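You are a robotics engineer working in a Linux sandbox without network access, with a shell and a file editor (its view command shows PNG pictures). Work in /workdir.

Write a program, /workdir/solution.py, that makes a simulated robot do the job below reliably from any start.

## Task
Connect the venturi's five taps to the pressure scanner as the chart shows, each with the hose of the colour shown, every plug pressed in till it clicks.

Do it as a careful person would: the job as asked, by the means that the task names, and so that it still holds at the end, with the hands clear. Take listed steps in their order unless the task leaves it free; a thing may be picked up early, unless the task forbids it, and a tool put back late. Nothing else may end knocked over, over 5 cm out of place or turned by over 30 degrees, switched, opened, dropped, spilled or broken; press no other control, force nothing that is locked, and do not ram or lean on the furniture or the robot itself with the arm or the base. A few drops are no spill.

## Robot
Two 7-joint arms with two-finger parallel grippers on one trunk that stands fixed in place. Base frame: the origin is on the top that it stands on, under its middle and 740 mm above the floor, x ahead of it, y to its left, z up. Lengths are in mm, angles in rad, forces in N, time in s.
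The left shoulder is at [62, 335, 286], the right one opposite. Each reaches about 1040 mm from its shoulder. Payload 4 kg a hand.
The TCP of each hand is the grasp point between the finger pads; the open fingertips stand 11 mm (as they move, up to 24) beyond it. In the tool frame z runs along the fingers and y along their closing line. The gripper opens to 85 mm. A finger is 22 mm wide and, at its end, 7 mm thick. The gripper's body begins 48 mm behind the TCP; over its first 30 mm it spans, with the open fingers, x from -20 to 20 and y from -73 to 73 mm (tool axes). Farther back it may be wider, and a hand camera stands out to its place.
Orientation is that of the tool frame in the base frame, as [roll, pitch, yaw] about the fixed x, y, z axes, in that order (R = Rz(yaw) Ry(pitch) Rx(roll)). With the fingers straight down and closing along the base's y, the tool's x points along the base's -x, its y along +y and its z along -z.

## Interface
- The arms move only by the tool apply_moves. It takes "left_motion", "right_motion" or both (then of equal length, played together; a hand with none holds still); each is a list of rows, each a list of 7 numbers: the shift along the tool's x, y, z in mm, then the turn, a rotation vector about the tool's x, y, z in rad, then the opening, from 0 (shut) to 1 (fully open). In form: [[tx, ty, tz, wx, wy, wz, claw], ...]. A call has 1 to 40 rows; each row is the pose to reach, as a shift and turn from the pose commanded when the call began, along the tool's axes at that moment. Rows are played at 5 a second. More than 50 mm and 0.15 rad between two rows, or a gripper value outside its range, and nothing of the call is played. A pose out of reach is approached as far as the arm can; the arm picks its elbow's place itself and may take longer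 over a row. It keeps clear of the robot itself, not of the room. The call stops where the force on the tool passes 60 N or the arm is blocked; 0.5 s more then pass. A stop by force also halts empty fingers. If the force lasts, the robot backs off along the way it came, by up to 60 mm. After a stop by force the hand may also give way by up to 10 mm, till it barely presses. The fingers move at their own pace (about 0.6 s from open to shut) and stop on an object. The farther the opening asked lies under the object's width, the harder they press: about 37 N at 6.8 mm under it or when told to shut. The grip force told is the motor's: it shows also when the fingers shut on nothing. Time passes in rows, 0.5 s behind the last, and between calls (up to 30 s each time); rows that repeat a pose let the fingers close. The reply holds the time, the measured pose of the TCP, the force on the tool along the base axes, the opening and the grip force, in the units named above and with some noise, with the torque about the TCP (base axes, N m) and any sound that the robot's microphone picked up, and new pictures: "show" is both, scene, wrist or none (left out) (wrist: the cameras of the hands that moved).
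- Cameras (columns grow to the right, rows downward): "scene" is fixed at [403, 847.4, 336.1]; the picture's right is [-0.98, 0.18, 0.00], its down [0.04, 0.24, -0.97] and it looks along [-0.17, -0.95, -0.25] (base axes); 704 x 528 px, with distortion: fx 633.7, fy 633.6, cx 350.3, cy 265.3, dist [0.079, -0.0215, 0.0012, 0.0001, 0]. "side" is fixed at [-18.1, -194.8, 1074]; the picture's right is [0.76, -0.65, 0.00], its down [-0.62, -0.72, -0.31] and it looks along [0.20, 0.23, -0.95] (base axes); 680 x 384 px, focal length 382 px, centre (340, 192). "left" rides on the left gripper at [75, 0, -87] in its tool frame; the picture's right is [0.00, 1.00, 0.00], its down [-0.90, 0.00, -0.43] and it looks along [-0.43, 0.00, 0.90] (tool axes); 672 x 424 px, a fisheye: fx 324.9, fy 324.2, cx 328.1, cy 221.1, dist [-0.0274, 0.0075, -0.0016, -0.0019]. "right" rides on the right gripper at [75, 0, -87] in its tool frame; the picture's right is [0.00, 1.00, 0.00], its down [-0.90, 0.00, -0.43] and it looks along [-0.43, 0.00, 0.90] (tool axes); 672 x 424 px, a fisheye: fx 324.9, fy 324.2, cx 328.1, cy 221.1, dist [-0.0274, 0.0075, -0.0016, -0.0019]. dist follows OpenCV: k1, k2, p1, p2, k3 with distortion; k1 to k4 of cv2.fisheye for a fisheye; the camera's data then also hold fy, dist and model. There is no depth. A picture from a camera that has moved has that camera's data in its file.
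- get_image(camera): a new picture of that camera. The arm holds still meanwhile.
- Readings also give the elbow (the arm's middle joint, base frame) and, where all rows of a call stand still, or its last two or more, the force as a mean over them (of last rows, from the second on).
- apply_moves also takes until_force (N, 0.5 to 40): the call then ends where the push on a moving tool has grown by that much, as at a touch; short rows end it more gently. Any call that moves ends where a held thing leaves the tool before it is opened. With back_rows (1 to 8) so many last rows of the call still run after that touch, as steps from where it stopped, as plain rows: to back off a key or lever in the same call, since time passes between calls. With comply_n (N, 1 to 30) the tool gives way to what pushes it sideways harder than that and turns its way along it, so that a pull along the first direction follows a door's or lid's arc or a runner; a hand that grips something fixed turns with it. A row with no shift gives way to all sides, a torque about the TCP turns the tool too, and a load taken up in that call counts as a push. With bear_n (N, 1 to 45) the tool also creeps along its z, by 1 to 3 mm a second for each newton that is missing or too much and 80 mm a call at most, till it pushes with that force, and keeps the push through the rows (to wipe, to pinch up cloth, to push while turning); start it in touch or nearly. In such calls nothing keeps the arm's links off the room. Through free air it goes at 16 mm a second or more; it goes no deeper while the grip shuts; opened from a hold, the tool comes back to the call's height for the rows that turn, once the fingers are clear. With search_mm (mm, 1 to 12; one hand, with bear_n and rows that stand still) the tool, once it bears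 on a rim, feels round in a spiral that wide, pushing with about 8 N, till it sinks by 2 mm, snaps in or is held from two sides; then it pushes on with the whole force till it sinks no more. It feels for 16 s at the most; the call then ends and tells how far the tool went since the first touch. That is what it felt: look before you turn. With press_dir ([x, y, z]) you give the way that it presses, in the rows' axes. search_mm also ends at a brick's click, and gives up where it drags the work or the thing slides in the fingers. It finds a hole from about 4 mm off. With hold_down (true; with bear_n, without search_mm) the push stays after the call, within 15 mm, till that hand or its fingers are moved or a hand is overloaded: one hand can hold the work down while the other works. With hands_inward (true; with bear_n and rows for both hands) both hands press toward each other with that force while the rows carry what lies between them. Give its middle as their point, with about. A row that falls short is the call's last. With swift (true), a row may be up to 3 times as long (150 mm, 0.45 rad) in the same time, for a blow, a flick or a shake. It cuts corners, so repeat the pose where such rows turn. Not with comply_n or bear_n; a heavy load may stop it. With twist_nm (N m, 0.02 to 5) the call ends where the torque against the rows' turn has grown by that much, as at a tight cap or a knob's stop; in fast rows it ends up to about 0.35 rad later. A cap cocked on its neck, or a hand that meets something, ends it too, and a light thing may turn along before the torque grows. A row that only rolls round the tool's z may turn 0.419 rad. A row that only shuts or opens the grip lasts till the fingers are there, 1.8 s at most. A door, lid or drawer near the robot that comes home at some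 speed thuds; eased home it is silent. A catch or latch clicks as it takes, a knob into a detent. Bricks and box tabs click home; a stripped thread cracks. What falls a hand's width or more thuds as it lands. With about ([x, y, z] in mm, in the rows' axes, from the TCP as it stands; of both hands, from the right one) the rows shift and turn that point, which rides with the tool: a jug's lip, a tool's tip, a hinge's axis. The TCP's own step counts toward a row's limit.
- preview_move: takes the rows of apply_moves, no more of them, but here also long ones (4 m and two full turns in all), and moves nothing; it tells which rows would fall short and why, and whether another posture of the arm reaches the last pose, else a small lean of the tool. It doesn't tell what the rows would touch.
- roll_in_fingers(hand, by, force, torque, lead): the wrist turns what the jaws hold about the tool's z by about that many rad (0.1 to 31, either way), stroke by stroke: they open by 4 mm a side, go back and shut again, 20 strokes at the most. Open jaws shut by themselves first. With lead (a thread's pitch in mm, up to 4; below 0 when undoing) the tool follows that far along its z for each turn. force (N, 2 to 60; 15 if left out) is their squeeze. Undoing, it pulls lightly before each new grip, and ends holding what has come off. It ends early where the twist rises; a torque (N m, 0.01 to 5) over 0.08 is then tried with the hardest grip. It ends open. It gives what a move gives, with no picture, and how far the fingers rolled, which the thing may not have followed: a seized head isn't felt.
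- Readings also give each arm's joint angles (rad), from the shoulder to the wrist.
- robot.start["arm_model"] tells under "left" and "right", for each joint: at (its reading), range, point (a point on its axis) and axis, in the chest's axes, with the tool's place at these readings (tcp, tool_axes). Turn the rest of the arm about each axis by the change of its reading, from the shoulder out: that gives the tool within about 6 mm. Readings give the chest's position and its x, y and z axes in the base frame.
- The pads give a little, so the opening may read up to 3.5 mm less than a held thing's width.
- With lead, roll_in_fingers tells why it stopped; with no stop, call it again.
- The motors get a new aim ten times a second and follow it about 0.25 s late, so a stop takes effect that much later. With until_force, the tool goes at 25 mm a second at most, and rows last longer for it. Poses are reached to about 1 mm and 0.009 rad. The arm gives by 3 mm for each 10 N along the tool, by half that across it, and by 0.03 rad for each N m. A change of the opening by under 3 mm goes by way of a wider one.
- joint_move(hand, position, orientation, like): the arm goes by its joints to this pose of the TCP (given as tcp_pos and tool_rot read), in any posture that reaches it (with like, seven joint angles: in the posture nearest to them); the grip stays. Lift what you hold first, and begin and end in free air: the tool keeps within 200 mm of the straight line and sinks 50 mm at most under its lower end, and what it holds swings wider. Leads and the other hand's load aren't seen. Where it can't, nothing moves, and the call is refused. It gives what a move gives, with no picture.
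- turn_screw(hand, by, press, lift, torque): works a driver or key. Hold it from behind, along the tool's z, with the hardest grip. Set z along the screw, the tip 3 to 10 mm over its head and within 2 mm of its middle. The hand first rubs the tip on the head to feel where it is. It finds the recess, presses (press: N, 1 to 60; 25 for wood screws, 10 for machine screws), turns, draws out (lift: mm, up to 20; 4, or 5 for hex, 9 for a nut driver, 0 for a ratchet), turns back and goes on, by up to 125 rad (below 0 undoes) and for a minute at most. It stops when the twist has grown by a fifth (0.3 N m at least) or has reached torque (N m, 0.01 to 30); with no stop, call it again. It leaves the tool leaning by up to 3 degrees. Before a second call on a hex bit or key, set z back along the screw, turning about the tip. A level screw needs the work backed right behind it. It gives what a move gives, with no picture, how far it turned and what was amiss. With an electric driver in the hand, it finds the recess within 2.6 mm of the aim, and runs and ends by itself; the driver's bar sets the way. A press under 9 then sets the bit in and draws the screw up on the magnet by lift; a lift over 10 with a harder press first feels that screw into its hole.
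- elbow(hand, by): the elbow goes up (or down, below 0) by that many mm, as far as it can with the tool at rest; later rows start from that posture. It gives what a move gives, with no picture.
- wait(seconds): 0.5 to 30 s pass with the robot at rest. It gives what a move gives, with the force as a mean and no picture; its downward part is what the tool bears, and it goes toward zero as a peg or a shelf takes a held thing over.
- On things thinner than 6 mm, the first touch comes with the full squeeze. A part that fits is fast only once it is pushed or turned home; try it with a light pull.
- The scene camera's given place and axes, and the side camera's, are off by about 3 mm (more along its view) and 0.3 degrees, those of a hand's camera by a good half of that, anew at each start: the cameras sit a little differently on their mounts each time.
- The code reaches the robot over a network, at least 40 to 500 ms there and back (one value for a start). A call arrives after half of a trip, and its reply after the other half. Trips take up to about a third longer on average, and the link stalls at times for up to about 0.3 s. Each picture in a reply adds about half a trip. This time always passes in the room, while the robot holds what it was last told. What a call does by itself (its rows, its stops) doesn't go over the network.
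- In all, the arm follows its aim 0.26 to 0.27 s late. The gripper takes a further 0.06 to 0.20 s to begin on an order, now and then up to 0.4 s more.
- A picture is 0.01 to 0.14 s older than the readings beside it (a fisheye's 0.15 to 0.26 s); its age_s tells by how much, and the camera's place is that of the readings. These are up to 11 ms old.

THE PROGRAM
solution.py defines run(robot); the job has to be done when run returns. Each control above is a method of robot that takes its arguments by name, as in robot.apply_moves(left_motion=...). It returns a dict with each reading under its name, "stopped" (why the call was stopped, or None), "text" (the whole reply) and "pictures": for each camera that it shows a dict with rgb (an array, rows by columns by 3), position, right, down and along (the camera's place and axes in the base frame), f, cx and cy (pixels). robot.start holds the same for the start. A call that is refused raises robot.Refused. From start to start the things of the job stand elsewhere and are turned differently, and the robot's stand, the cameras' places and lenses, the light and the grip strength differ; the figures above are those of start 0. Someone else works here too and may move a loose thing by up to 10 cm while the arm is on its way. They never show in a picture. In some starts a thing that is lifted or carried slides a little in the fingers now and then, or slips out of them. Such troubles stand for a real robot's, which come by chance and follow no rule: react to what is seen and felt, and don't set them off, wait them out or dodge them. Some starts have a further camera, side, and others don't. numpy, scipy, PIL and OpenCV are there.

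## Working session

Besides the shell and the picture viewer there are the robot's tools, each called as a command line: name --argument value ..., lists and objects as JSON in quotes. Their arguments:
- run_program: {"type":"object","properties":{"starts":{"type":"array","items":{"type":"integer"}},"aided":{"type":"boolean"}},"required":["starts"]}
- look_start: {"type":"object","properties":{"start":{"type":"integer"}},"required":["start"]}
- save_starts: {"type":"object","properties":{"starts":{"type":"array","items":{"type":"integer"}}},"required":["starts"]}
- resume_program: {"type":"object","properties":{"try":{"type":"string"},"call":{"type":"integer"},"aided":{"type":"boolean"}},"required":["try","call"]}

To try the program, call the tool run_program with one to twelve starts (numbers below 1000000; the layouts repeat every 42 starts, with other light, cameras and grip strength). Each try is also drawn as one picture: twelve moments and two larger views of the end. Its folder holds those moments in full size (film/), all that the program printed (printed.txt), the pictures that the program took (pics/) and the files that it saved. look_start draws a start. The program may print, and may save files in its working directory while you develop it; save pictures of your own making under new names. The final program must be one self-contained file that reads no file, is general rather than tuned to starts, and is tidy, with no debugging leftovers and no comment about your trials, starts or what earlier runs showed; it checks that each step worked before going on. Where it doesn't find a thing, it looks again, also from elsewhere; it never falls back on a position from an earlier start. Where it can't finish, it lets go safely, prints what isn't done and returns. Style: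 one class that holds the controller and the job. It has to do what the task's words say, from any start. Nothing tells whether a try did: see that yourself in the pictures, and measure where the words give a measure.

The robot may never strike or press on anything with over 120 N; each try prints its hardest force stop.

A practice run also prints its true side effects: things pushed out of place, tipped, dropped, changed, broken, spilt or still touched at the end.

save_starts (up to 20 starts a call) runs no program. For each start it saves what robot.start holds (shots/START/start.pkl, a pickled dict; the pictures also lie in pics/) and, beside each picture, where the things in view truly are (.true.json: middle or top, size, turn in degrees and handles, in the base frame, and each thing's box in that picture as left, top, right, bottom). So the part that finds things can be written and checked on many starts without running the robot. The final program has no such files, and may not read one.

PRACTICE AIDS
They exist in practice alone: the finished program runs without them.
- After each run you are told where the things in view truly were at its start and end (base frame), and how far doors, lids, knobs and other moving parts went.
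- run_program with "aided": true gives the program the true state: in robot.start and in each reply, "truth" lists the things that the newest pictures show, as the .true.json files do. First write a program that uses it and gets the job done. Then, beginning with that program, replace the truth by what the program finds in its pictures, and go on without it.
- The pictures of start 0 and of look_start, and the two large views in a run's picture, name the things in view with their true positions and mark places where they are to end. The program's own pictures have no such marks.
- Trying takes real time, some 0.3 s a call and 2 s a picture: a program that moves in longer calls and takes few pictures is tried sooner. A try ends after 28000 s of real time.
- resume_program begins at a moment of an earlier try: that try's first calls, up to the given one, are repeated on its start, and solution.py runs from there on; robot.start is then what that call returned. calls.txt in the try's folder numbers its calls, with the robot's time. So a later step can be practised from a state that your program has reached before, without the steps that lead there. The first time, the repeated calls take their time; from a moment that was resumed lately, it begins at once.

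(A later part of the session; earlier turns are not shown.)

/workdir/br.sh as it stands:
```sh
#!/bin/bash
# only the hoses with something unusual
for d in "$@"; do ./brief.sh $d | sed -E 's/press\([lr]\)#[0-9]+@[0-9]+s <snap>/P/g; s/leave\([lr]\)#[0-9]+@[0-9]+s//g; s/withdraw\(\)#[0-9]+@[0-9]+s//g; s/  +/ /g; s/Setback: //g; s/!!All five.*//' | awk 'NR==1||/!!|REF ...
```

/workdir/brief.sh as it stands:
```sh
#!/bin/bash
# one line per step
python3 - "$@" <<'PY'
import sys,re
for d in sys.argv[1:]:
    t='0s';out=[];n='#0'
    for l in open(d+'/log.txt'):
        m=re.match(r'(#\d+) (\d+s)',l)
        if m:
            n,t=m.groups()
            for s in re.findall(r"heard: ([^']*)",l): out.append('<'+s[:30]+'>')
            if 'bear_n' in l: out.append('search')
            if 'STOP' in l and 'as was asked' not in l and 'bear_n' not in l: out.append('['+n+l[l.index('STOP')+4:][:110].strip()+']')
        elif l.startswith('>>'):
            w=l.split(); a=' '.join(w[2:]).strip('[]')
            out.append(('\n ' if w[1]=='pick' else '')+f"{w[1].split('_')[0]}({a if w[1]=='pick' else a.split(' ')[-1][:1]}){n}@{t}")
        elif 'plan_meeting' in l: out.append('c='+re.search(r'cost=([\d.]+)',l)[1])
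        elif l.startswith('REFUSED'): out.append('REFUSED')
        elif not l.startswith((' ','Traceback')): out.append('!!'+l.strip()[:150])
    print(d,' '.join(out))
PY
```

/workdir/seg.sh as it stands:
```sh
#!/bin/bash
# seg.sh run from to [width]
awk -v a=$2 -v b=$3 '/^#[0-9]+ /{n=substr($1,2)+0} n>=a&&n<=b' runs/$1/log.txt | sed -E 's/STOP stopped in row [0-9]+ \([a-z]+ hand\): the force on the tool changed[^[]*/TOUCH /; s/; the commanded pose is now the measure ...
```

run_program --starts '[0,15,16,17,18,19,20,21,22,23,24,25]' --aided true

```text
start 0: the program ran to its end; ended at 782 s after 398 calls; force stops 0; side effects: none; picture: runs/017_start0/film.png
truly, at the start (base frame, mm): red pressure hose middle [180.0, -68.0, 9.0]; red hose plug middle [63.0, -62.0, 8.0], turned -80.0 degrees; red hose plug middle [287.0, -23.0, 8.0], turned -80.0 degrees; yellow pressure hose middle [197.0, -320.0, 4.0]; yellow hose plug middle [102.0, -252.0, 8.0], turned -113.0 degrees; yellow hose plug middle [312.0, -340.0, 8.0], turned -113.0 degrees; green pressure hose middle [260.0, -43.0, 4.0]; green hose plug middle [152.0, 2.0, 8.0], turned -99.0 degrees; green hose plug middle [377.0, -35.0, 8.0], turned -99.0 degrees; blue pressure hose middle [280.0, -181.0, 4.0]; blue hose plug middle [162.0, -183.0, 8.0], turned -76.0 degrees; blue hose plug middle [383.0, -127.0, 8.0], turned -76.0 degrees; white pressure hose middle [294.0, -114.0, 4.0]; white hose plug middle [177.0, -103.0, 8.0], turned -82.0 degrees; white hose plug middle [403.0, -72.0, 8.0], turned -82.0 degrees; hose chart middle [532.0, 223.0, 133.0], turned -86.0 degrees
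truly, at the end (base frame, mm): red pressure hose middle [282.0, 307.0, 94.0]; red hose plug middle [325.0, 265.0, 55.0], turned -3.0 degrees; red hose plug middle [205.0, 320.0, 57.0], turned -25.0 degrees; yellow pressure hose middle [275.0, 220.0, 108.0]; yellow hose plug middle [325.0, 155.0, 55.0], turned 87.0 degrees; yellow hose plug middle [205.0, 264.0, 57.0], turned 69.0 degrees; green pressure hose middle [253.0, 278.0, 107.0]; green hose plug middle [325.0, 320.0, 55.0], turned 174.0 degrees; green hose plug middle [205.0, 210.0, 57.0], turned 102.0 degrees; blue pressure hose middle [258.0, 113.0, 111.0]; blue hose plug middle [204.0, 155.0, 57.0], turned 8.0 degrees; blue hose plug middle [325.0, 100.0, 55.0], turned -128.0 degrees; white pressure hose middle [270.0, 147.0, 103.0]; white hose plug middle [204.0, 100.0, 57.0], turned 15.0 degrees; white hose plug middle [325.0, 210.0, 55.0], turned -132.0 degrees; hose chart middle [532.0, 223.0, 133.0], turned -86.0 degrees

start 15: the program ran to its end; ended at 843 s after 380 calls; force stops 0; side effects: none; picture: runs/017_start15/film.png
truly, at the start (base frame, mm): red pressure hose middle [325.0, -99.0, 12.0]; red hose plug middle [234.0, -25.0, 8.0], turned -117.0 degrees; red hose plug middle [438.0, -129.0, 8.0], turned -119.0 degrees; yellow pressure hose middle [195.0, -288.0, 4.0]; yellow hose plug middle [82.0, -257.0, 8.0], turned -93.0 degrees; yellow hose plug middle [310.0, -267.0, 8.0], turned -93.0 degrees; green pressure hose middle [190.0, -41.0, 4.0]; green hose plug middle [84.0, 10.0, 8.0], turned -102.0 degrees; green hose plug middle [307.0, -39.0, 8.0], turned -103.0 degrees; blue pressure hose middle [265.0, -182.0, 4.0]; blue hose plug middle [148.0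, -190.0, 8.0], turned -73.0 degrees; blue hose plug middle [365.0, -122.0, 8.0], turned -73.0 degrees; white pressure hose middle [280.0, -89.0, 4.0]; white hose plug middle [163.0, -97.0, 8.0], turned -73.0 degrees; white hose plug middle [381.0, -30.0, 8.0], turned -73.0 degrees; hose chart middle [497.0, 228.0, 133.0], turned -83.0 degrees
truly, at the end (base frame, mm): red pressure hose middle [277.0, 291.0, 118.0]; red hose plug middle [325.0, 265.0, 55.0], turned -44.0 degrees; red hose plug middle [205.0, 320.0, 57.0], turned -13.0 degrees; yellow pressure hose middle [276.0, 224.0, 104.0]; yellow hose plug middle [325.0, 155.0, 55.0], turned 85.0 degrees; yellow hose plug middle [205.0, 265.0, 57.0], turned 70.0 degrees; green pressure hose middle [259.0, 276.0, 114.0]; green hose plug middle [325.0, 320.0, 55.0], turned 172.0 degrees; green hose plug middle [205.0, 210.0, 57.0], turned 101.0 degrees; blue pressure hose middle [279.0, 148.0, 109.0]; blue hose plug middle [325.0, 100.0, 55.0], turned 43.0 degrees; blue hose plug middle [205.0, 155.0, 57.0], turned 8.0 degrees; white pressure hose middle [249.0, 168.0, 95.0]; white hose plug middle [325.0, 210.0, 55.0], turned 165.0 degrees; white hose plug middle [205.0, 100.0, 57.0], turned 158.0 degrees; hose chart middle [497.0, 228.0, 133.0], turned -83.0 degrees

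start 16: the program ran to its end; ended at 775 s after 343 calls; force stops 0; side effects: none; picture: runs/017_start16/film.png
truly, at the start (base frame, mm): red pressure hose middle [207.0, -232.0, 4.0]; red hose plug middle [109.0, -167.0, 8.0], turned -110.0 degrees; red hose plug middle [323.0, -246.0, 8.0], turned -110.0 degrees; yellow pressure hose middle [362.0, -363.0, 4.0]; yellow hose plug middle [257.0, -312.0, 8.0], turned -103.0 degrees; yellow hose plug middle [479.0, -362.0, 8.0], turned -103.0 degrees; green pressure hose middle [240.0, -98.0, 12.0]; green hose plug middle [132.0, -54.0, 8.0], turned -99.0 degrees; green hose plug middle [356.0, -92.0, 8.0], turned -99.0 degrees; blue pressure hose middle [292.0, -294.0, 4.0]; blue hose plug middle [175.0, -267.0, 8.0], turned -92.0 degrees; blue hose plug middle [403.0, -273.0, 8.0], turned -92.0 degrees; white pressure hose middle [308.0, -122.0, 4.0]; white hose plug middle [194.0, -96.0, 8.0], turned -90.0 degrees; white hose plug middle [422.0, -94.0, 8.0], turned -90.0 degrees; hose chart middle [578.0, 82.0, 133.0], turned -88.0 degrees
truly, at the end (base frame, mm): red pressure hose middle [314.0, 216.0, 105.0]; red hose plug middle [255.0, 270.0, 57.0], turned -68.0 degrees; red hose plug middle [375.0, 215.0, 55.0], turned -35.0 degrees; yellow pressure hose middle [321.0, 174.0, 107.0]; yellow hose plug middle [375.0, 105.0, 55.0], turned 45.0 degrees; yellow hose plug middle [255.0, 214.0, 57.0], turned 149.0 degrees; green pressure hose middle [324.0, 205.0, 110.0]; green hose plug middle [255.0, 160.0, 57.0], turned 49.0 degrees; green hose plug middle [375.0, 270.0, 55.0], turned -56.0 degrees; blue pressure hose middle [305.0, 61.0, 112.0]; blue hose plug middle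 [255.0, 105.0, 57.0], turned -99.0 degrees; blue hose plug middle [375.0, 50.0, 55.0], turned 172.0 degrees; white pressure hose middle [299.0, 118.0, 100.0]; white hose plug middle [375.0, 160.0, 55.0], turned 173.0 degrees; white hose plug middle [255.0, 50.0, 57.0], turned 137.0 degrees; orange bar baffle middle [240.0, 650.0, 5.0], turned -100.0 degrees

start 17: the program ran to its end; ended at 792 s after 374 calls; force stops 0; side effects: none; picture: runs/017_start17/film.png
truly, at the start (base frame, mm): red pressure hose middle [346.0, -64.0, 4.0]; red hose plug middle [241.0, -11.0, 8.0], turned -104.0 degrees; red hose plug middle [463.0, -65.0, 8.0], turned -104.0 degrees; yellow pressure hose middle [257.0, -211.0, 7.0]; yellow hose plug middle [140.0, -224.0, 8.0], turned 82.0 degrees; yellow hose plug middle [369.0, -247.0, 8.0], turned 87.0 degrees; green pressure hose middle [224.0, -48.0, 5.0]; green hose plug middle [116.0, -3.0, 8.0], turned -99.0 degrees; green hose plug middle [341.0, -39.0, 9.0], turned -98.0 degrees; blue pressure hose middle [165.0, -254.0, 4.0]; blue hose plug middle [56.0, -208.0, 8.0], turned -100.0 degrees; blue hose plug middle [281.0, -245.0, 8.0], turned -99.0 degrees; white pressure hose middle [258.0, -129.0, 4.0]; white hose plug middle [158.0, -69.0, 8.0], turned -108.0 degrees; white hose plug middle [375.0, -138.0, 8.0], turned -108.0 degrees; hose chart middle [491.0, 315.0, 133.0], turned -86.0 degrees
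truly, at the end (base frame, mm): red pressure hose middle [281.0, 296.0, 110.0]; red hose plug middle [325.0, 265.0, 55.0], turned -29.0 degrees; red hose plug middle [205.0, 320.0, 58.0], turned -16.0 degrees; yellow pressure hose middle [272.0, 219.0, 107.0]; yellow hose plug middle [206.0, 265.0, 57.0], turned 137.0 degrees; yellow hose plug middle [325.0, 155.0, 55.0], turned 29.0 degrees; green pressure hose middle [254.0, 278.0, 109.0]; green hose plug middle [325.0, 320.0, 55.0], turned 180.0 degrees; green hose plug middle [205.0, 210.0, 57.0], turned 119.0 degrees; blue pressure hose middle [275.0, 149.0, 107.0]; blue hose plug middle [325.0, 100.0, 55.0], turned 132.0 degrees; blue hose plug middle [205.0, 155.0, 57.0], turned 32.0 degrees; white pressure hose middle [249.0, 168.0, 95.0]; white hose plug middle [325.0, 210.0, 55.0], turned 156.0 degrees; white hose plug middle [205.0, 100.0, 57.0], turned 158.0 degrees; hose chart middle [491.0, 315.0, 133.0], turned -86.0 degrees

start 18: the program ran to its end; ended at 763 s after 368 calls; force stops 0; side effects: none; picture: runs/017_start18/film.png
truly, at the start (base frame, mm): red pressure hose middle [285.0, -232.0, 4.0]; red hose plug middle [170.0, -208.0, 8.0], turned -88.0 degrees; red hose plug middle [398.0, -201.0, 8.0], turned -88.0 degrees; yellow pressure hose middle [297.0, -331.0, 4.0]; yellow hose plug middle [192.0, -281.0, 8.0], turned -103.0 degrees; yellow hose plug middle [414.0, -330.0, 8.0], turned -103.0 degrees; green pressure hose middle [303.0, -71.0, 4.0]; green hose plug middle [186.0, -59.0, 8.0], turned -82.0 degrees; green hose plug middle [412.0, -29.0, 8.0], turned -82.0 degrees; blue pressure hose middle [402.0, -280.0, 4.0]; blue hose plug middle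 [286.0, -298.0, 8.0], turned -68.0 degrees; blue hose plug middle [497.0, -212.0, 8.0], turned -68.0 degrees; white pressure hose middle [374.0, -171.0, 4.0]; white hose plug middle [261.0, -157.0, 8.0], turned -84.0 degrees; white hose plug middle [488.0, -135.0, 8.0], turned -85.0 degrees; hose chart middle [587.0, 150.0, 133.0], turned -88.0 degrees
truly, at the end (base frame, mm): red pressure hose middle [307.0, 221.0, 106.0]; red hose plug middle [255.0, 270.0, 57.0], turned -43.0 degrees; red hose plug middle [375.0, 215.0, 55.0], turned -167.0 degrees; yellow pressure hose middle [312.0, 156.0, 113.0]; yellow hose plug middle [255.0, 215.0, 57.0], turned -55.0 degrees; yellow hose plug middle [375.0, 105.0, 55.0], turned 150.0 degrees; green pressure hose middle [301.0, 224.0, 107.0]; green hose plug middle [375.0, 270.0, 55.0], turned -162.0 degrees; green hose plug middle [255.0, 160.0, 57.0], turned 152.0 degrees; blue pressure hose middle [320.0, 103.0, 107.0]; blue hose plug middle [375.0, 50.0, 55.0], turned 114.0 degrees; blue hose plug middle [255.0, 105.0, 57.0], turned 104.0 degrees; white pressure hose middle [302.0, 116.0, 105.0]; white hose plug middle [375.0, 160.0, 55.0], turned 176.0 degrees; white hose plug middle [255.0, 50.0, 57.0], turned 137.0 degrees; hose chart middle [587.0, 150.0, 133.0], turned -88.0 degrees

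start 19: the program ran to its end; ended at 794 s after 353 calls; force stops 0; side effects: none; picture: runs/017_start19/film.png
truly, at the start (base frame, mm): red pressure hose middle [201.0, -159.0, 7.0]; red hose plug middle [84.0, -170.0, 8.0], turned -71.0 degrees; red hose plug middle [301.0, -98.0, 8.0], turned -72.0 degrees; yellow pressure hose middle [306.0, -345.0, 4.0]; yellow hose plug middle [190.0, -356.0, 8.0], turned -72.0 degrees; yellow hose plug middle [406.0, -284.0, 8.0], turned -72.0 degrees; green pressure hose middle [319.0, -99.0, 4.0]; green hose plug middle [202.0, -98.0, 8.0], turned -78.0 degrees; green hose plug middle [424.0, -47.0, 8.0], turned -77.0 degrees; blue pressure hose middle [338.0, -249.0, 4.0]; blue hose plug middle [222.0, -230.0, 8.0], turned -86.0 degrees; blue hose plug middle [449.0, -215.0, 8.0], turned -86.0 degrees; white pressure hose middle [217.0, -120.0, 4.0]; white hose plug middle [138.0, -29.0, 8.0], turned -122.0 degrees; white hose plug middle [317.0, -187.0, 8.0], turned -142.0 degrees; hose chart middle [558.0, 134.0, 133.0], turned -91.0 degrees
truly, at the end (base frame, mm): red pressure hose middle [313.0, 219.0, 107.0]; red hose plug middle [375.0, 215.0, 55.0], turned -48.0 degrees; red hose plug middle [255.0, 270.0, 57.0], turned -72.0 degrees; yellow pressure hose middle [327.0, 169.0, 102.0]; yellow hose plug middle [255.0, 215.0, 57.0], turned -37.0 degrees; yellow hose plug middle [375.0, 105.0, 55.0], turned 92.0 degrees; green pressure hose middle [328.0, 206.0, 109.0]; green hose plug middle [255.0, 160.0, 57.0], turned 22.0 degrees; green hose plug middle [375.0, 270.0, 55.0], turned -30.0 degrees; blue pressure hose middle [320.0, 104.0, 108.0]; blue hose plug middle [375.0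, 50.0, 55.0], turned 112.0 degrees; blue hose plug middle [255.0, 105.0, 57.0], turned 105.0 degrees; white pressure hose middle [297.0, 113.0, 101.0]; white hose plug middle [375.0, 159.0, 55.0], turned 155.0 degrees; white hose plug middle [255.0, 50.0, 57.0], turned -140.0 degrees; hose chart middle [558.0, 134.0, 133.0], turned -91.0 degrees

start 20: the program ran to its end; ended at 697 s after 372 calls; force stops 0; side effects: none; picture: runs/017_start20/film.png
truly, at the start (base frame, mm): red pressure hose middle [208.0, -83.0, 17.0]; red hose plug middle [92.0, -84.0, 8.0], turned -81.0 degrees; red hose plug middle [319.0, -57.0, 8.0], turned -87.0 degrees; yellow pressure hose middle [230.0, -305.0, 4.0]; yellow hose plug middle [141.0, -228.0, 8.0], turned -118.0 degrees; yellow hose plug middle [343.0, -334.0, 8.0], turned -118.0 degrees; green pressure hose middle [380.0, -87.0, 4.0]; green hose plug middle [264.0, -74.0, 8.0], turned -83.0 degrees; green hose plug middle [490.0, -47.0, 8.0], turned -83.0 degrees; blue pressure hose middle [310.0, -237.0, 4.0]; blue hose plug middle [197.0, -206.0, 8.0], turned -92.0 degrees; blue hose plug middle [425.0, -215.0, 8.0], turned -92.0 degrees; white pressure hose middle [249.0, -152.0, 4.0]; white hose plug middle [152.0, -86.0, 8.0], turned -110.0 degrees; white hose plug middle [365.0, -167.0, 8.0], turned -111.0 degrees; hose chart middle [577.0, 199.0, 133.0], turned -90.0 degrees
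truly, at the end (base frame, mm): red pressure hose middle [308.0, 229.0, 111.0]; red hose plug middle [255.0, 270.0, 57.0], turned -35.0 degrees; red hose plug middle [375.0, 215.0, 55.0], turned 180.0 degrees; yellow pressure hose middle [320.0, 162.0, 112.0]; yellow hose plug middle [254.0, 215.0, 57.0], turned -55.0 degrees; yellow hose plug middle [375.0, 105.0, 55.0], turned 131.0 degrees; green pressure hose middle [323.0, 208.0, 112.0]; green hose plug middle [255.0, 160.0, 57.0], turned 36.0 degrees; green hose plug middle [375.0, 270.0, 55.0], turned -34.0 degrees; blue pressure hose middle [319.0, 103.0, 107.0]; blue hose plug middle [375.0, 50.0, 55.0], turned 116.0 degrees; blue hose plug middle [255.0, 105.0, 57.0], turned 106.0 degrees; white pressure hose middle [329.0, 92.0, 95.0]; white hose plug middle [255.0, 50.0, 57.0], turned 24.0 degrees; white hose plug middle [375.0, 159.0, 55.0], turned -48.0 degrees; hose chart middle [577.0, 199.0, 133.0], turned -90.0 degrees

start 21: the program ran to its end; ended at 721 s after 347 calls; force stops 0; side effects: none; picture: runs/017_start21/film.png
truly, at the start (base frame, mm): red pressure hose middle [333.0, -215.0, 4.0]; red hose plug middle [218.0, -192.0, 8.0], turned -88.0 degrees; red hose plug middle [445.0, -185.0, 8.0], turned -88.0 degrees; yellow pressure hose middle [267.0, -356.0, 4.0]; yellow hose plug middle [155.0, -324.0, 8.0], turned -93.0 degrees; yellow hose plug middle [382.0, -337.0, 8.0], turned -93.0 degrees; green pressure hose middle [296.0, -102.0, 7.0]; green hose plug middle [182.0, -68.0, 8.0], turned -92.0 degrees; green hose plug middle [413.0, -89.0, 8.0], turned -98.0 degrees; blue pressure hose middle [348.0, -297.0, 4.0]; blue hose plug middle [243.0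, -243.0, 8.0], turned -104.0 degrees; blue hose plug middle [464.0, -299.0, 8.0], turned -104.0 degrees; white pressure hose middle [220.0, -110.0, 4.0]; white hose plug middle [105.0, -130.0, 8.0], turned -67.0 degrees; white hose plug middle [316.0, -42.0, 8.0], turned -67.0 degrees; hose chart middle [583.0, 199.0, 133.0], turned -86.0 degrees
truly, at the end (base frame, mm): red pressure hose middle [315.0, 217.0, 106.0]; red hose plug middle [255.0, 270.0, 57.0], turned -64.0 degrees; red hose plug middle [375.0, 215.0, 55.0], turned -40.0 degrees; yellow pressure hose middle [309.0, 152.0, 108.0]; yellow hose plug middle [255.0, 215.0, 57.0], turned -61.0 degrees; yellow hose plug middle [375.0, 105.0, 55.0], turned 153.0 degrees; green pressure hose middle [325.0, 206.0, 108.0]; green hose plug middle [255.0, 160.0, 57.0], turned 30.0 degrees; green hose plug middle [375.0, 270.0, 55.0], turned -30.0 degrees; blue pressure hose middle [319.0, 102.0, 111.0]; blue hose plug middle [375.0, 50.0, 55.0], turned 114.0 degrees; blue hose plug middle [255.0, 105.0, 57.0], turned 109.0 degrees; white pressure hose middle [307.0, 123.0, 104.0]; white hose plug middle [375.0, 160.0, 55.0], turned 47.0 degrees; white hose plug middle [255.0, 50.0, 57.0], turned 146.0 degrees; hose chart middle [583.0, 199.0, 133.0], turned -86.0 degrees

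start 22: the program ran to its end; ended at 734 s after 349 calls; force stops 0; side effects: none; picture: runs/017_start22/film.png
truly, at the start (base frame, mm): red pressure hose middle [208.0, -120.0, 4.0]; red hose plug middle [87.0, -130.0, 8.0], turned -67.0 degrees; red hose plug middle [323.0, -82.0, 13.0], turned -90.0 degrees; yellow pressure hose middle [279.0, -374.0, 4.0]; yellow hose plug middle [192.0, -296.0, 8.0], turned -119.0 degrees; yellow hose plug middle [392.0, -406.0, 8.0], turned -119.0 degrees; green pressure hose middle [362.0, -89.0, 3.0]; green hose plug middle [249.0, -54.0, 8.0], turned -94.0 degrees; green hose plug middle [476.0, -77.0, 8.0], turned -96.0 degrees; blue pressure hose middle [261.0, -240.0, 4.0]; blue hose plug middle [157.0, -186.0, 8.0], turned -104.0 degrees; blue hose plug middle [378.0, -241.0, 8.0], turned -103.0 degrees; white pressure hose middle [207.0, -171.0, 7.0]; white hose plug middle [148.0, -67.0, 8.0], turned -134.0 degrees; white hose plug middle [298.0, -248.0, 12.0], turned -148.0 degrees; hose chart middle [550.0, 204.0, 133.0], turned -93.0 degrees
truly, at the end (base frame, mm): red pressure hose middle [308.0, 220.0, 106.0]; red hose plug middle [255.0, 270.0, 57.0], turned -55.0 degrees; red hose plug middle [375.0, 215.0, 55.0], turned -154.0 degrees; yellow pressure hose middle [326.0, 167.0, 109.0]; yellow hose plug middle [255.0, 215.0, 57.0], turned -35.0 degrees; yellow hose plug middle [375.0, 104.0, 55.0], turned 106.0 degrees; green pressure hose middle [322.0, 208.0, 108.0]; green hose plug middle [255.0, 160.0, 57.0], turned 35.0 degrees; green hose plug middle [375.0, 270.0, 55.0], turned -34.0 degrees; blue pressure hose middle [315.0, 102.0, 108.0]; blue hose plug middle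 [375.0, 50.0, 55.0], turned 107.0 degrees; blue hose plug middle [255.0, 105.0, 57.0], turned 155.0 degrees; white pressure hose middle [321.0, 88.0, 96.0]; white hose plug middle [255.0, 50.0, 57.0], turned -115.0 degrees; white hose plug middle [375.0, 160.0, 55.0], turned -95.0 degrees; hose chart middle [550.0, 204.0, 133.0], turned -93.0 degrees

start 23: the program ran to its end; ended at 897 s after 424 calls; force stops 0; side effects: none; picture: runs/017_start23/film.png
truly, at the start (base frame, mm): red pressure hose middle [424.0, -98.0, 4.0]; red hose plug middle [335.0, -21.0, 8.0], turned -117.0 degrees; red hose plug middle [537.0, -126.0, 8.0], turned -117.0 degrees; yellow pressure hose middle [257.0, -340.0, 4.0]; yellow hose plug middle [144.0, -313.0, 8.0], turned -90.0 degrees; yellow hose plug middle [372.0, -314.0, 8.0], turned -90.0 degrees; green pressure hose middle [227.0, -87.0, 4.0]; green hose plug middle [115.0, -55.0, 8.0], turned -93.0 degrees; green hose plug middle [343.0, -66.0, 8.0], turned -93.0 degrees; blue pressure hose middle [331.0, -262.0, 4.0]; blue hose plug middle [213.0, -267.0, 8.0], turned -74.0 degrees; blue hose plug middle [433.0, -206.0, 8.0], turned -74.0 degrees; white pressure hose middle [188.0, -192.0, 4.0]; white hose plug middle [79.0, -151.0, 8.0], turned -97.0 degrees; white hose plug middle [305.0, -179.0, 8.0], turned -97.0 degrees; hose chart middle [576.0, 142.0, 133.0], turned -96.0 degrees
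truly, at the end (base frame, mm): red pressure hose middle [308.0, 218.0, 105.0]; red hose plug middle [375.0, 215.0, 55.0], turned -101.0 degrees; red hose plug middle [255.0, 270.0, 57.0], turned -62.0 degrees; yellow pressure hose middle [324.0, 167.0, 109.0]; yellow hose plug middle [255.0, 215.0, 58.0], turned -46.0 degrees; yellow hose plug middle [375.0, 105.0, 55.0], turned 123.0 degrees; green pressure hose middle [323.0, 202.0, 109.0]; green hose plug middle [255.0, 160.0, 57.0], turned -67.0 degrees; green hose plug middle [375.0, 270.0, 55.0], turned -107.0 degrees; blue pressure hose middle [305.0, 55.0, 112.0]; blue hose plug middle [255.0, 105.0, 57.0], turned -77.0 degrees; blue hose plug middle [375.0, 50.0, 55.0], turned -162.0 degrees; white pressure hose middle [325.0, 91.0, 104.0]; white hose plug middle [255.0, 50.0, 57.0], turned -45.0 degrees; white hose plug middle [375.0, 160.0, 55.0], turned -121.0 degrees; hose chart middle [576.0, 142.0, 133.0], turned -96.0 degrees

start 24: the program ran to its end; ended at 749 s after 352 calls; force stops 0; side effects: none; picture: runs/017_start24/film.png
truly, at the start (base frame, mm): red pressure hose middle [206.0, -174.0, 4.0]; red hose plug middle [92.0, -146.0, 8.0], turned -91.0 degrees; red hose plug middle [320.0, -149.0, 8.0], turned -91.0 degrees; yellow pressure hose middle [304.0, -276.0, 4.0]; yellow hose plug middle [188.0, -268.0, 8.0], turned -81.0 degrees; yellow hose plug middle [413.0, -232.0, 8.0], turned -81.0 degrees; green pressure hose middle [205.0, -58.0, 4.0]; green hose plug middle [85.0, -58.0, 8.0], turned -78.0 degrees; green hose plug middle [308.0, -10.0, 8.0], turned -78.0 degrees; blue pressure hose middle [212.0, -228.0, 4.0]; blue hose plug middle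 [104.0, -182.0, 8.0], turned -100.0 degrees; blue hose plug middle [329.0, -222.0, 8.0], turned -100.0 degrees; white pressure hose middle [270.0, -128.0, 4.0]; white hose plug middle [167.0, -78.0, 8.0], turned -103.0 degrees; white hose plug middle [390.0, -130.0, 8.0], turned -103.0 degrees; venturi logbook middle [578.0, -290.0, 7.0], turned -177.0 degrees
truly, at the end (base frame, mm): red pressure hose middle [250.0, 285.0, 98.0]; red hose plug middle [205.0, 320.0, 57.0], turned 167.0 degrees; red hose plug middle [325.0, 265.0, 55.0], turned 113.0 degrees; yellow pressure hose middle [266.0, 222.0, 105.0]; yellow hose plug middle [325.0, 155.0, 55.0], turned 112.0 degrees; yellow hose plug middle [205.0, 265.0, 57.0], turned 148.0 degrees; green pressure hose middle [254.0, 276.0, 106.0]; green hose plug middle [205.0, 210.0, 57.0], turned 115.0 degrees; green hose plug middle [325.0, 320.0, 55.0], turned 162.0 degrees; blue pressure hose middle [255.0, 105.0, 111.0]; blue hose plug middle [204.0, 155.0, 57.0], turned -64.0 degrees; blue hose plug middle [325.0, 100.0, 55.0], turned -142.0 degrees; white pressure hose middle [270.0, 142.0, 99.0]; white hose plug middle [205.0, 100.0, 57.0], turned -88.0 degrees; white hose plug middle [325.0, 210.0, 55.0], turned -131.0 degrees; hose chart middle [511.0, 209.0, 133.0], turned -87.0 degrees

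start 25: the program ran to its end; ended at 731 s after 362 calls; force stops 0; side effects: none; picture: runs/017_start25/film.png
truly, at the start (base frame, mm): red pressure hose middle [368.0, -107.0, 11.0]; red hose plug middle [281.0, -28.0, 8.0], turned -120.0 degrees; red hose plug middle [480.0, -140.0, 8.0], turned -119.0 degrees; yellow pressure hose middle [294.0, -299.0, 4.0]; yellow hose plug middle [178.0, -296.0, 8.0], turned -78.0 degrees; yellow hose plug middle [401.0, -250.0, 8.0], turned -78.0 degrees; green pressure hose middle [264.0, -55.0, 4.0]; green hose plug middle [147.0, -45.0, 8.0], turned -81.0 degrees; green hose plug middle [373.0, -11.0, 8.0], turned -82.0 degrees; blue pressure hose middle [261.0, -178.0, 4.0]; blue hose plug middle [148.0, -145.0, 8.0], turned -93.0 degrees; blue hose plug middle [375.0, -157.0, 8.0], turned -93.0 degrees; white pressure hose middle [221.0, -128.0, 4.0]; white hose plug middle [110.0, -92.0, 8.0], turned -95.0 degrees; white hose plug middle [337.0, -110.0, 8.0], turned -95.0 degrees; hose chart middle [505.0, 253.0, 133.0], turned -89.0 degrees
truly, at the end (base frame, mm): red pressure hose middle [281.0, 313.0, 97.0]; red hose plug middle [325.0, 265.0, 55.0], turned 35.0 degrees; red hose plug middle [205.0, 320.0, 57.0], turned 9.0 degrees; yellow pressure hose middle [265.0, 211.0, 110.0]; yellow hose plug middle [205.0, 265.0, 57.0], turned -33.0 degrees; yellow hose plug middle [325.0, 155.0, 55.0], turned 161.0 degrees; green pressure hose middle [278.0, 254.0, 111.0]; green hose plug middle [205.0, 210.0, 57.0], turned -15.0 degrees; green hose plug middle [325.0, 320.0, 55.0], turned -20.0 degrees; blue pressure hose middle [256.0, 111.0, 113.0]; blue hose plug middle [205.0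, 155.0, 57.0], turned -85.0 degrees; blue hose plug middle [325.0, 100.0, 55.0], turned 147.0 degrees; white pressure hose middle [256.0, 172.0, 106.0]; white hose plug middle [324.0, 210.0, 56.0], turned 37.0 degrees; white hose plug middle [205.0, 100.0, 57.0], turned 151.0 degrees; hose chart middle [505.0, 253.0, 133.0], turned -89.0 degrees
```

```bash
cd /workdir && ./br.sh runs/017_start* | cut -c1-420; tail -qn1 runs/017_start*/log.txt
```

```text
runs/017_start0 
runs/017_start15 
 pick(red)#31@73s take(l)#49@114s c=6.38 REFUSED plug(r)#70@156s P P 
runs/017_start16 
runs/017_start17 
 pick(red)#32@71s take(l)#50@110s c=6.36 REFUSED REFUSED REFUSED plug(r)#74@155s P P 
 pick(white)#97@215s take(l)#114@248s c=1.58 plug(w)#139@291s press(l)#142@298s search <snap> P search 
runs/017_start18 
 pick(green)#210@453s take(l)#226@484s c=0.41 plug(g)#242@509s let(l)#242@509s take(r)#246@515s c=0.83 REFUSED REFUSED REFUSED plug(g)#272@562s P P 
runs/017_start19 
runs/017_start20 
runs/017_start21 
runs/017_start22 
runs/017_start23 
 pick(red)#97@214s take(l)#116@257s c=1.08 !!the fingers missed the hanging plug take(l)#141@305s c=1.10 plug(r)#165@350s let(l)#165@350s take(r)#169@357s c=0.33 plug(r)#186@388s let(r)#186@388s take(l)#190@394s c=2.96 plug(r)#211@432s P P 
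runs/017_start24 
 pick(white)#102@230s take(r)#119@265s c=2.64 <thud, thud> plug(w)#136@291s P P 
runs/017_start25 
 pick(green)#226@476s take(l)#245@514s c=1.61 REFUSED REFUSED REFUSED plug(g)#270@553s P P 
END ['red', 'white', 'yellow', 'green', 'blue'] 10 781.8 1525
END ['red', 'white', 'yellow', 'green', 'blue'] 10 842.2 1551
END ['white', 'red', 'yellow', 'green', 'blue'] 10 774.9 1460
END ['red', 'white', 'yellow', 'green', 'blue'] 10 791.8 1559
END ['red', 'white', 'yellow', 'green', 'blue'] 10 762.1 1483
END ['white', 'red', 'yellow', 'green', 'blue'] 10 793.2 1496
END ['white', 'red', 'yellow', 'green', 'blue'] 10 696.7 1431
END ['red', 'white', 'yellow', 'green', 'blue'] 10 720.2 1413
END ['white', 'red', 'yellow', 'green', 'blue'] 10 733.4 1447
END ['white', 'red', 'yellow', 'green', 'blue'] 10 895.9 1751
END ['red', 'white', 'yellow', 'green', 'blue'] 10 748.7 1427
END ['red', 'white', 'yellow', 'green', 'blue'] 10 730.5 1453
```

View /workdir/runs/017_start23/film.png

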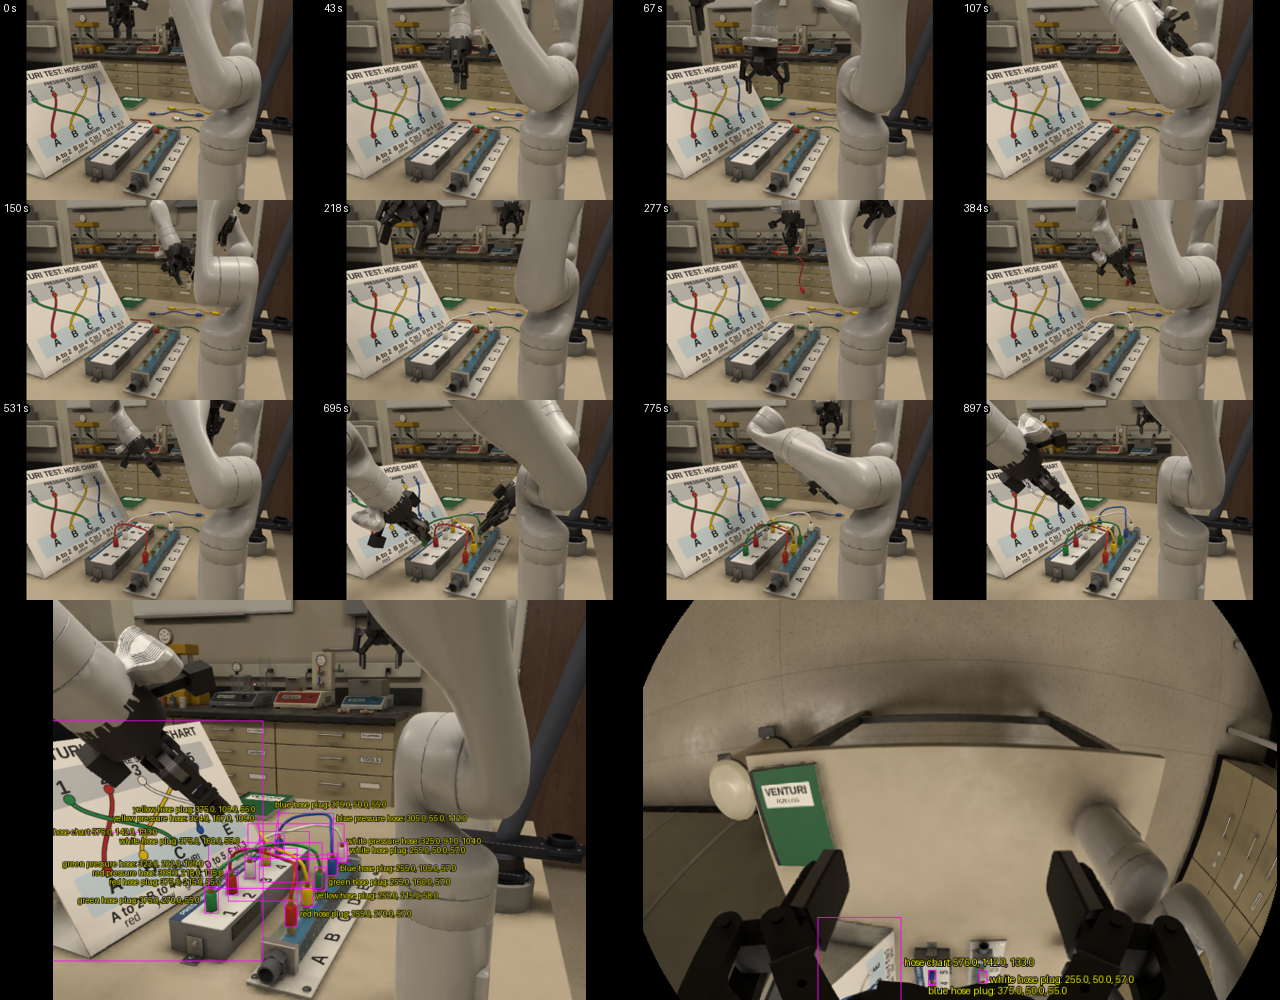

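```bash
cd /workdir && ./seg.sh 017_start24 110 124 200; echo; ./seg.sh 017_start23 116 192 170 | grep -v -e joint -e wait
```

```text
#110 249s joint r [ 233.6 -119.9 218.8] F[-0. 0. -0.] w85.3 q[ 0.01 0.29 -0.55 2.02 -0.28 1.17 1.66] 
#111 252s joint r [190.9 -84.2 165.5] F[ 1. -1. -0.] w85.3 q[ 0.04 0.69 -0.66 1.98 -0.27 1.14 2.38] 
 = plug_near {centre=[173.42 -79.72 7.27] axis=[-0.97 0.23 -0.02] score=0.68} 
#113 254s apply r [189.9 -83.2 83.3] F[0. 1. 0.] w85.3 
 = plug_near {centre=[172.98 -79.6 6.73] axis=[-0.97 0.23 -0.01] score=0.71} 
#115 255s apply r [189.9 -83.4 47.6] F[-0. 0. -0.] w25.1 
#116 258s apply r [190.9 -84.4 24. ] F[ 1. -1. 4.] w25.1 {'until_force': 8} 
#117 260s apply r [190.8 -84.2 24.3] F[ 1. -1. 4.] w15.8 
 = held_plug {centre=[ 1.51 0.37 25.15] axis=[0.67 0.01 0.74] score=0.72} 
#119 265s apply r [191.3 -84.1 304.9] F[-0. -0. 0.] w15.8 
>> take_other_end [white right]
 = held_plug {centre=[ 1.24 0.24 25.77] axis=[0.69 0.02 0.73] score=0.63} 
 = plan_meeting {cost=2.64 socket={right:[205.16 100.01 50.33] left:[325.03 210.03 48.99]} lean={right:180.00 left:315.00} yaw=0.00 spot=[220. 20. 180.]} 
#121 269s joint r [ 155.7 -115. 301.2] F[-1. 1. -0.] w15.8 q[-0.02 0.55 -1.38 1.77 0.12 1.61 2.22] 
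#122 272s joint r [172.3 -62.1 349.5] F[ 0. -0. -1.] w15.8 q[ 0.01 0.65 -1.98 1.74 0.59 1.67 2.18] 
#123 274s joint l [407. 316.3 336. ] F[ 1. 0. -0.] w84.8 q[-0.07 0.3 0.03 1.46 -0.15 1.68 -0.95] ['heard: thud, thud']
#124 277s joint l [353.7 103.7 290.9] F[ 0. 0. -1.] w84.8 q[ 0.49 0.57 0.08 1.32 -0.29 1.84 -0.4 ] 

#116 257s apply l [385.4 -82.1 304.7] F[-0. 0. 0.] w4.3 
>> take_other_end [red left]
 = plan_meeting {cost=1.08 socket={left:[255.15 270.17 50. ] right:[375.11 215.08 48.29]} lean={left:0.00 right:0.00} yaw=144.00 spot=[ 330. -140. 180.]} 
 = hanging_plug {centre=[ 354.85 -134.64 147.37] axis=[-0.41 0.03 -0.91] score=0.95} 
 = hanging_plug {centre=[ 354.12 -134.41 147.62] axis=[-0.43 0.04 -0.9 ] score=0.94} 
#126 285s apply l [ 379. -145.4 341.3] F[ 0. 0. -1.] w4.3 
 = hanging_plug {centre=[ 331.43 -140.28 179.37] axis=[-0.43 0.05 -0.9 ] score=0.95} 
#128 288s apply r [ 292.5 -112.7 213.4] F[0. 0. 0.] w84.9 
 = hanging_plug {centre=[ 329.67 -139.96 180.4 ] axis=[-0.44 0.04 -0.9 ] score=0.93} 
#130 290s apply r [ 325.7 -138.2 201.4] F[-0. 0. -1.] w84.9 
 = hanging_plug {centre=[ 346.81 -153.02 175.5 ] axis=[-0.37 -0.03 -0.93] score=0.91} 
 = hanging_plug {centre=[ 344.29 -157.23 175.13] axis=[-0.39 -0.06 -0.92] score=0.91} 
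 = hanging_plug {centre=[ 345.17 -156.93 175.43] axis=[-0.39 -0.05 -0.92] score=0.92} 
#136 296s apply r [ 340.3 -152.9 195.1] F[-1. 1. 1.] w84.9 
#137 299s apply r [ 340.4 -154. 195.4] F[-1. 0. -1.] w0.0 
 = held_plug None 
#139 301s apply r [ 340.3 -153.8 195.5] F[-1. 0. -0.] w84.9 
#140 303s apply r [ 266.9 -101.6 222.3] F[-0. 0. -1.] w84.9 
Setback: the fingers missed the hanging plug
>> withdraw []
#141 305s apply l [ 379.2 -145.5 379.7] F[-0. 0. -0.] w4.3 r [ 266.7 -100.6 250.4] F[-0. -1. 0.] w84.9 
>> take_other_end [red left]
 = plan_meeting {cost=1.10 socket={left:[255.15 270.17 50. ] right:[375.11 215.08 48.29]} lean={left:0.00 right:0.00} yaw=168.00 spot=[400. -90. 180.]} 
 = hanging_plug {centre=[432.52 -65.03 141.02] axis=[-0.34 -0.2 -0.92] score=0.93} 
 = hanging_plug {centre=[433.18 -65.13 141.23] axis=[-0.35 -0.2 -0.91] score=0.93} 
#154 337s apply l [432.7 -85.2 349. ] F[ 1. 1. -1.] w4.3 
 = hanging_plug {centre=[399.06 -89.22 180.67] axis=[-0.41 -0.17 -0.9 ] score=0.94} 
#156 340s apply r [351.4 -79.6 214.6] F[ 0. 0. -1.] w84.9 
 = hanging_plug {centre=[399.14 -90.9 180.66] axis=[-0.35 -0.19 -0.92] score=0.93} 
#158 342s apply r [393.9 -89.4 200.5] F[-0. -0. 0.] w84.9 
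 = hanging_plug {centre=[403.6 -90.32 178.57] axis=[-0.35 -0.22 -0.91] score=0.91} 
 = hanging_plug {centre=[409.27 -91.84 178.76] axis=[-0.29 -0.22 -0.93] score=0.90} 
 = hanging_plug {centre=[409.65 -91.04 178.79] axis=[-0.29 -0.21 -0.93] score=0.91} 
#164 348s apply r [403.1 -88.6 198.4] F[-1. 0. 0.] w84.9 
#165 350s apply r [403.1 -88.8 198.3] F[ 0. 0. -0.] w14.5 
 = held_plug {centre=[18.45 -2.79 6.8 ] axis=[ 0.78 -0.21 0.59] score=0.84} 
>> plug_in [red]
>> let_go [left]
#167 353s apply l [463.5 -81.1 329.4] F[ 1. -0. 1.] w4.3 r [403.2 -88.3 300. ] F[-0. 0. -1.] w14.5 
#168 355s apply l [463.4 -81.1 329.5] F[ 1. 1. -0.] w85.2 
#169 357s apply l [512.8 -74.8 379.8] F[1. 1. 0.] w85.2 
>> take_other_end [red right]
 = held_plug {centre=[18.77 -2.4 6.55] axis=[ 0.76 -0.26 0.59] score=0.91} 
 = plan_meeting {cost=0.33 socket={right:[255.15 270.17 50. ] left:[375.11 215.08 48.29]} lean={right:0.00 left:0.00} yaw=48.00 spot=[ 330. -140. 180.]} 
 = hanging_plug {centre=[ 307.46 -148.63 225.46] axis=[ 0.32 -0.26 -0.91] score=0.90} 
 = hanging_plug {centre=[ 306.58 -149.4 225.43] axis=[ 0.31 -0.27 -0.91] score=0.91} 
#179 379s apply r [ 260.4 -150.3 308.7] F[1. 1. 0.] w14.5 
 = hanging_plug {centre=[ 328.94 -141.49 178.65] axis=[ 0.34 -0.25 -0.91] score=0.89} 
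#181 381s apply l [ 364. -105. 210.9] F[-1. 0. 1.] w85.2 
 = hanging_plug {centre=[ 329.68 -140.49 178.95] axis=[ 0.34 -0.25 -0.91] score=0.88} 
#183 384s apply l [ 330.4 -133.9 197.7] F[ 0. -0. -0.] w85.2 
 = hanging_plug {centre=[ 329.91 -140.35 179.04] axis=[ 0.33 -0.26 -0.91] score=0.89} 
#185 386s apply l [ 331.7 -133.2 197.9] F[ 0. 0. -0.] w85.2 
#186 388s apply l [ 331.6 -133.1 198. ] F[ 1. 0. -0.] w15.6 
 = held_plug {centre=[ 5.73 -0.08 22.98] axis=[0.6 0. 0.8] score=0.88} 
>> plug_in [red]
>> let_go [right]
#188 391s apply l [ 332.5 -132.8 300.4] F[-0. 0. -1.] w15.6 r [ 231. -156.7 330.4] F[-0. 0. 1.] w14.5 
#189 393s apply r [ 231. -156.8 330.1] F[-0. 0. -0.] w85.2 
#190 394s apply r [ 182. -169.5 380.3] F[0. 0. 0.] w85.2 
>> take_other_end [red left]
 = held_plug {centre=[ 6.07 -0.08 22.2 ] axis=[0.58 0.01 0.82] score=0.76} 
 = plan_meeting {cost=2.96 socket={left:[375.11 215.08 48.29] right:[255.15 270.17 50. ]} lean={left:15.00 right:225.00} yaw=216.00 spot=[280. 170. 180.]} 
```

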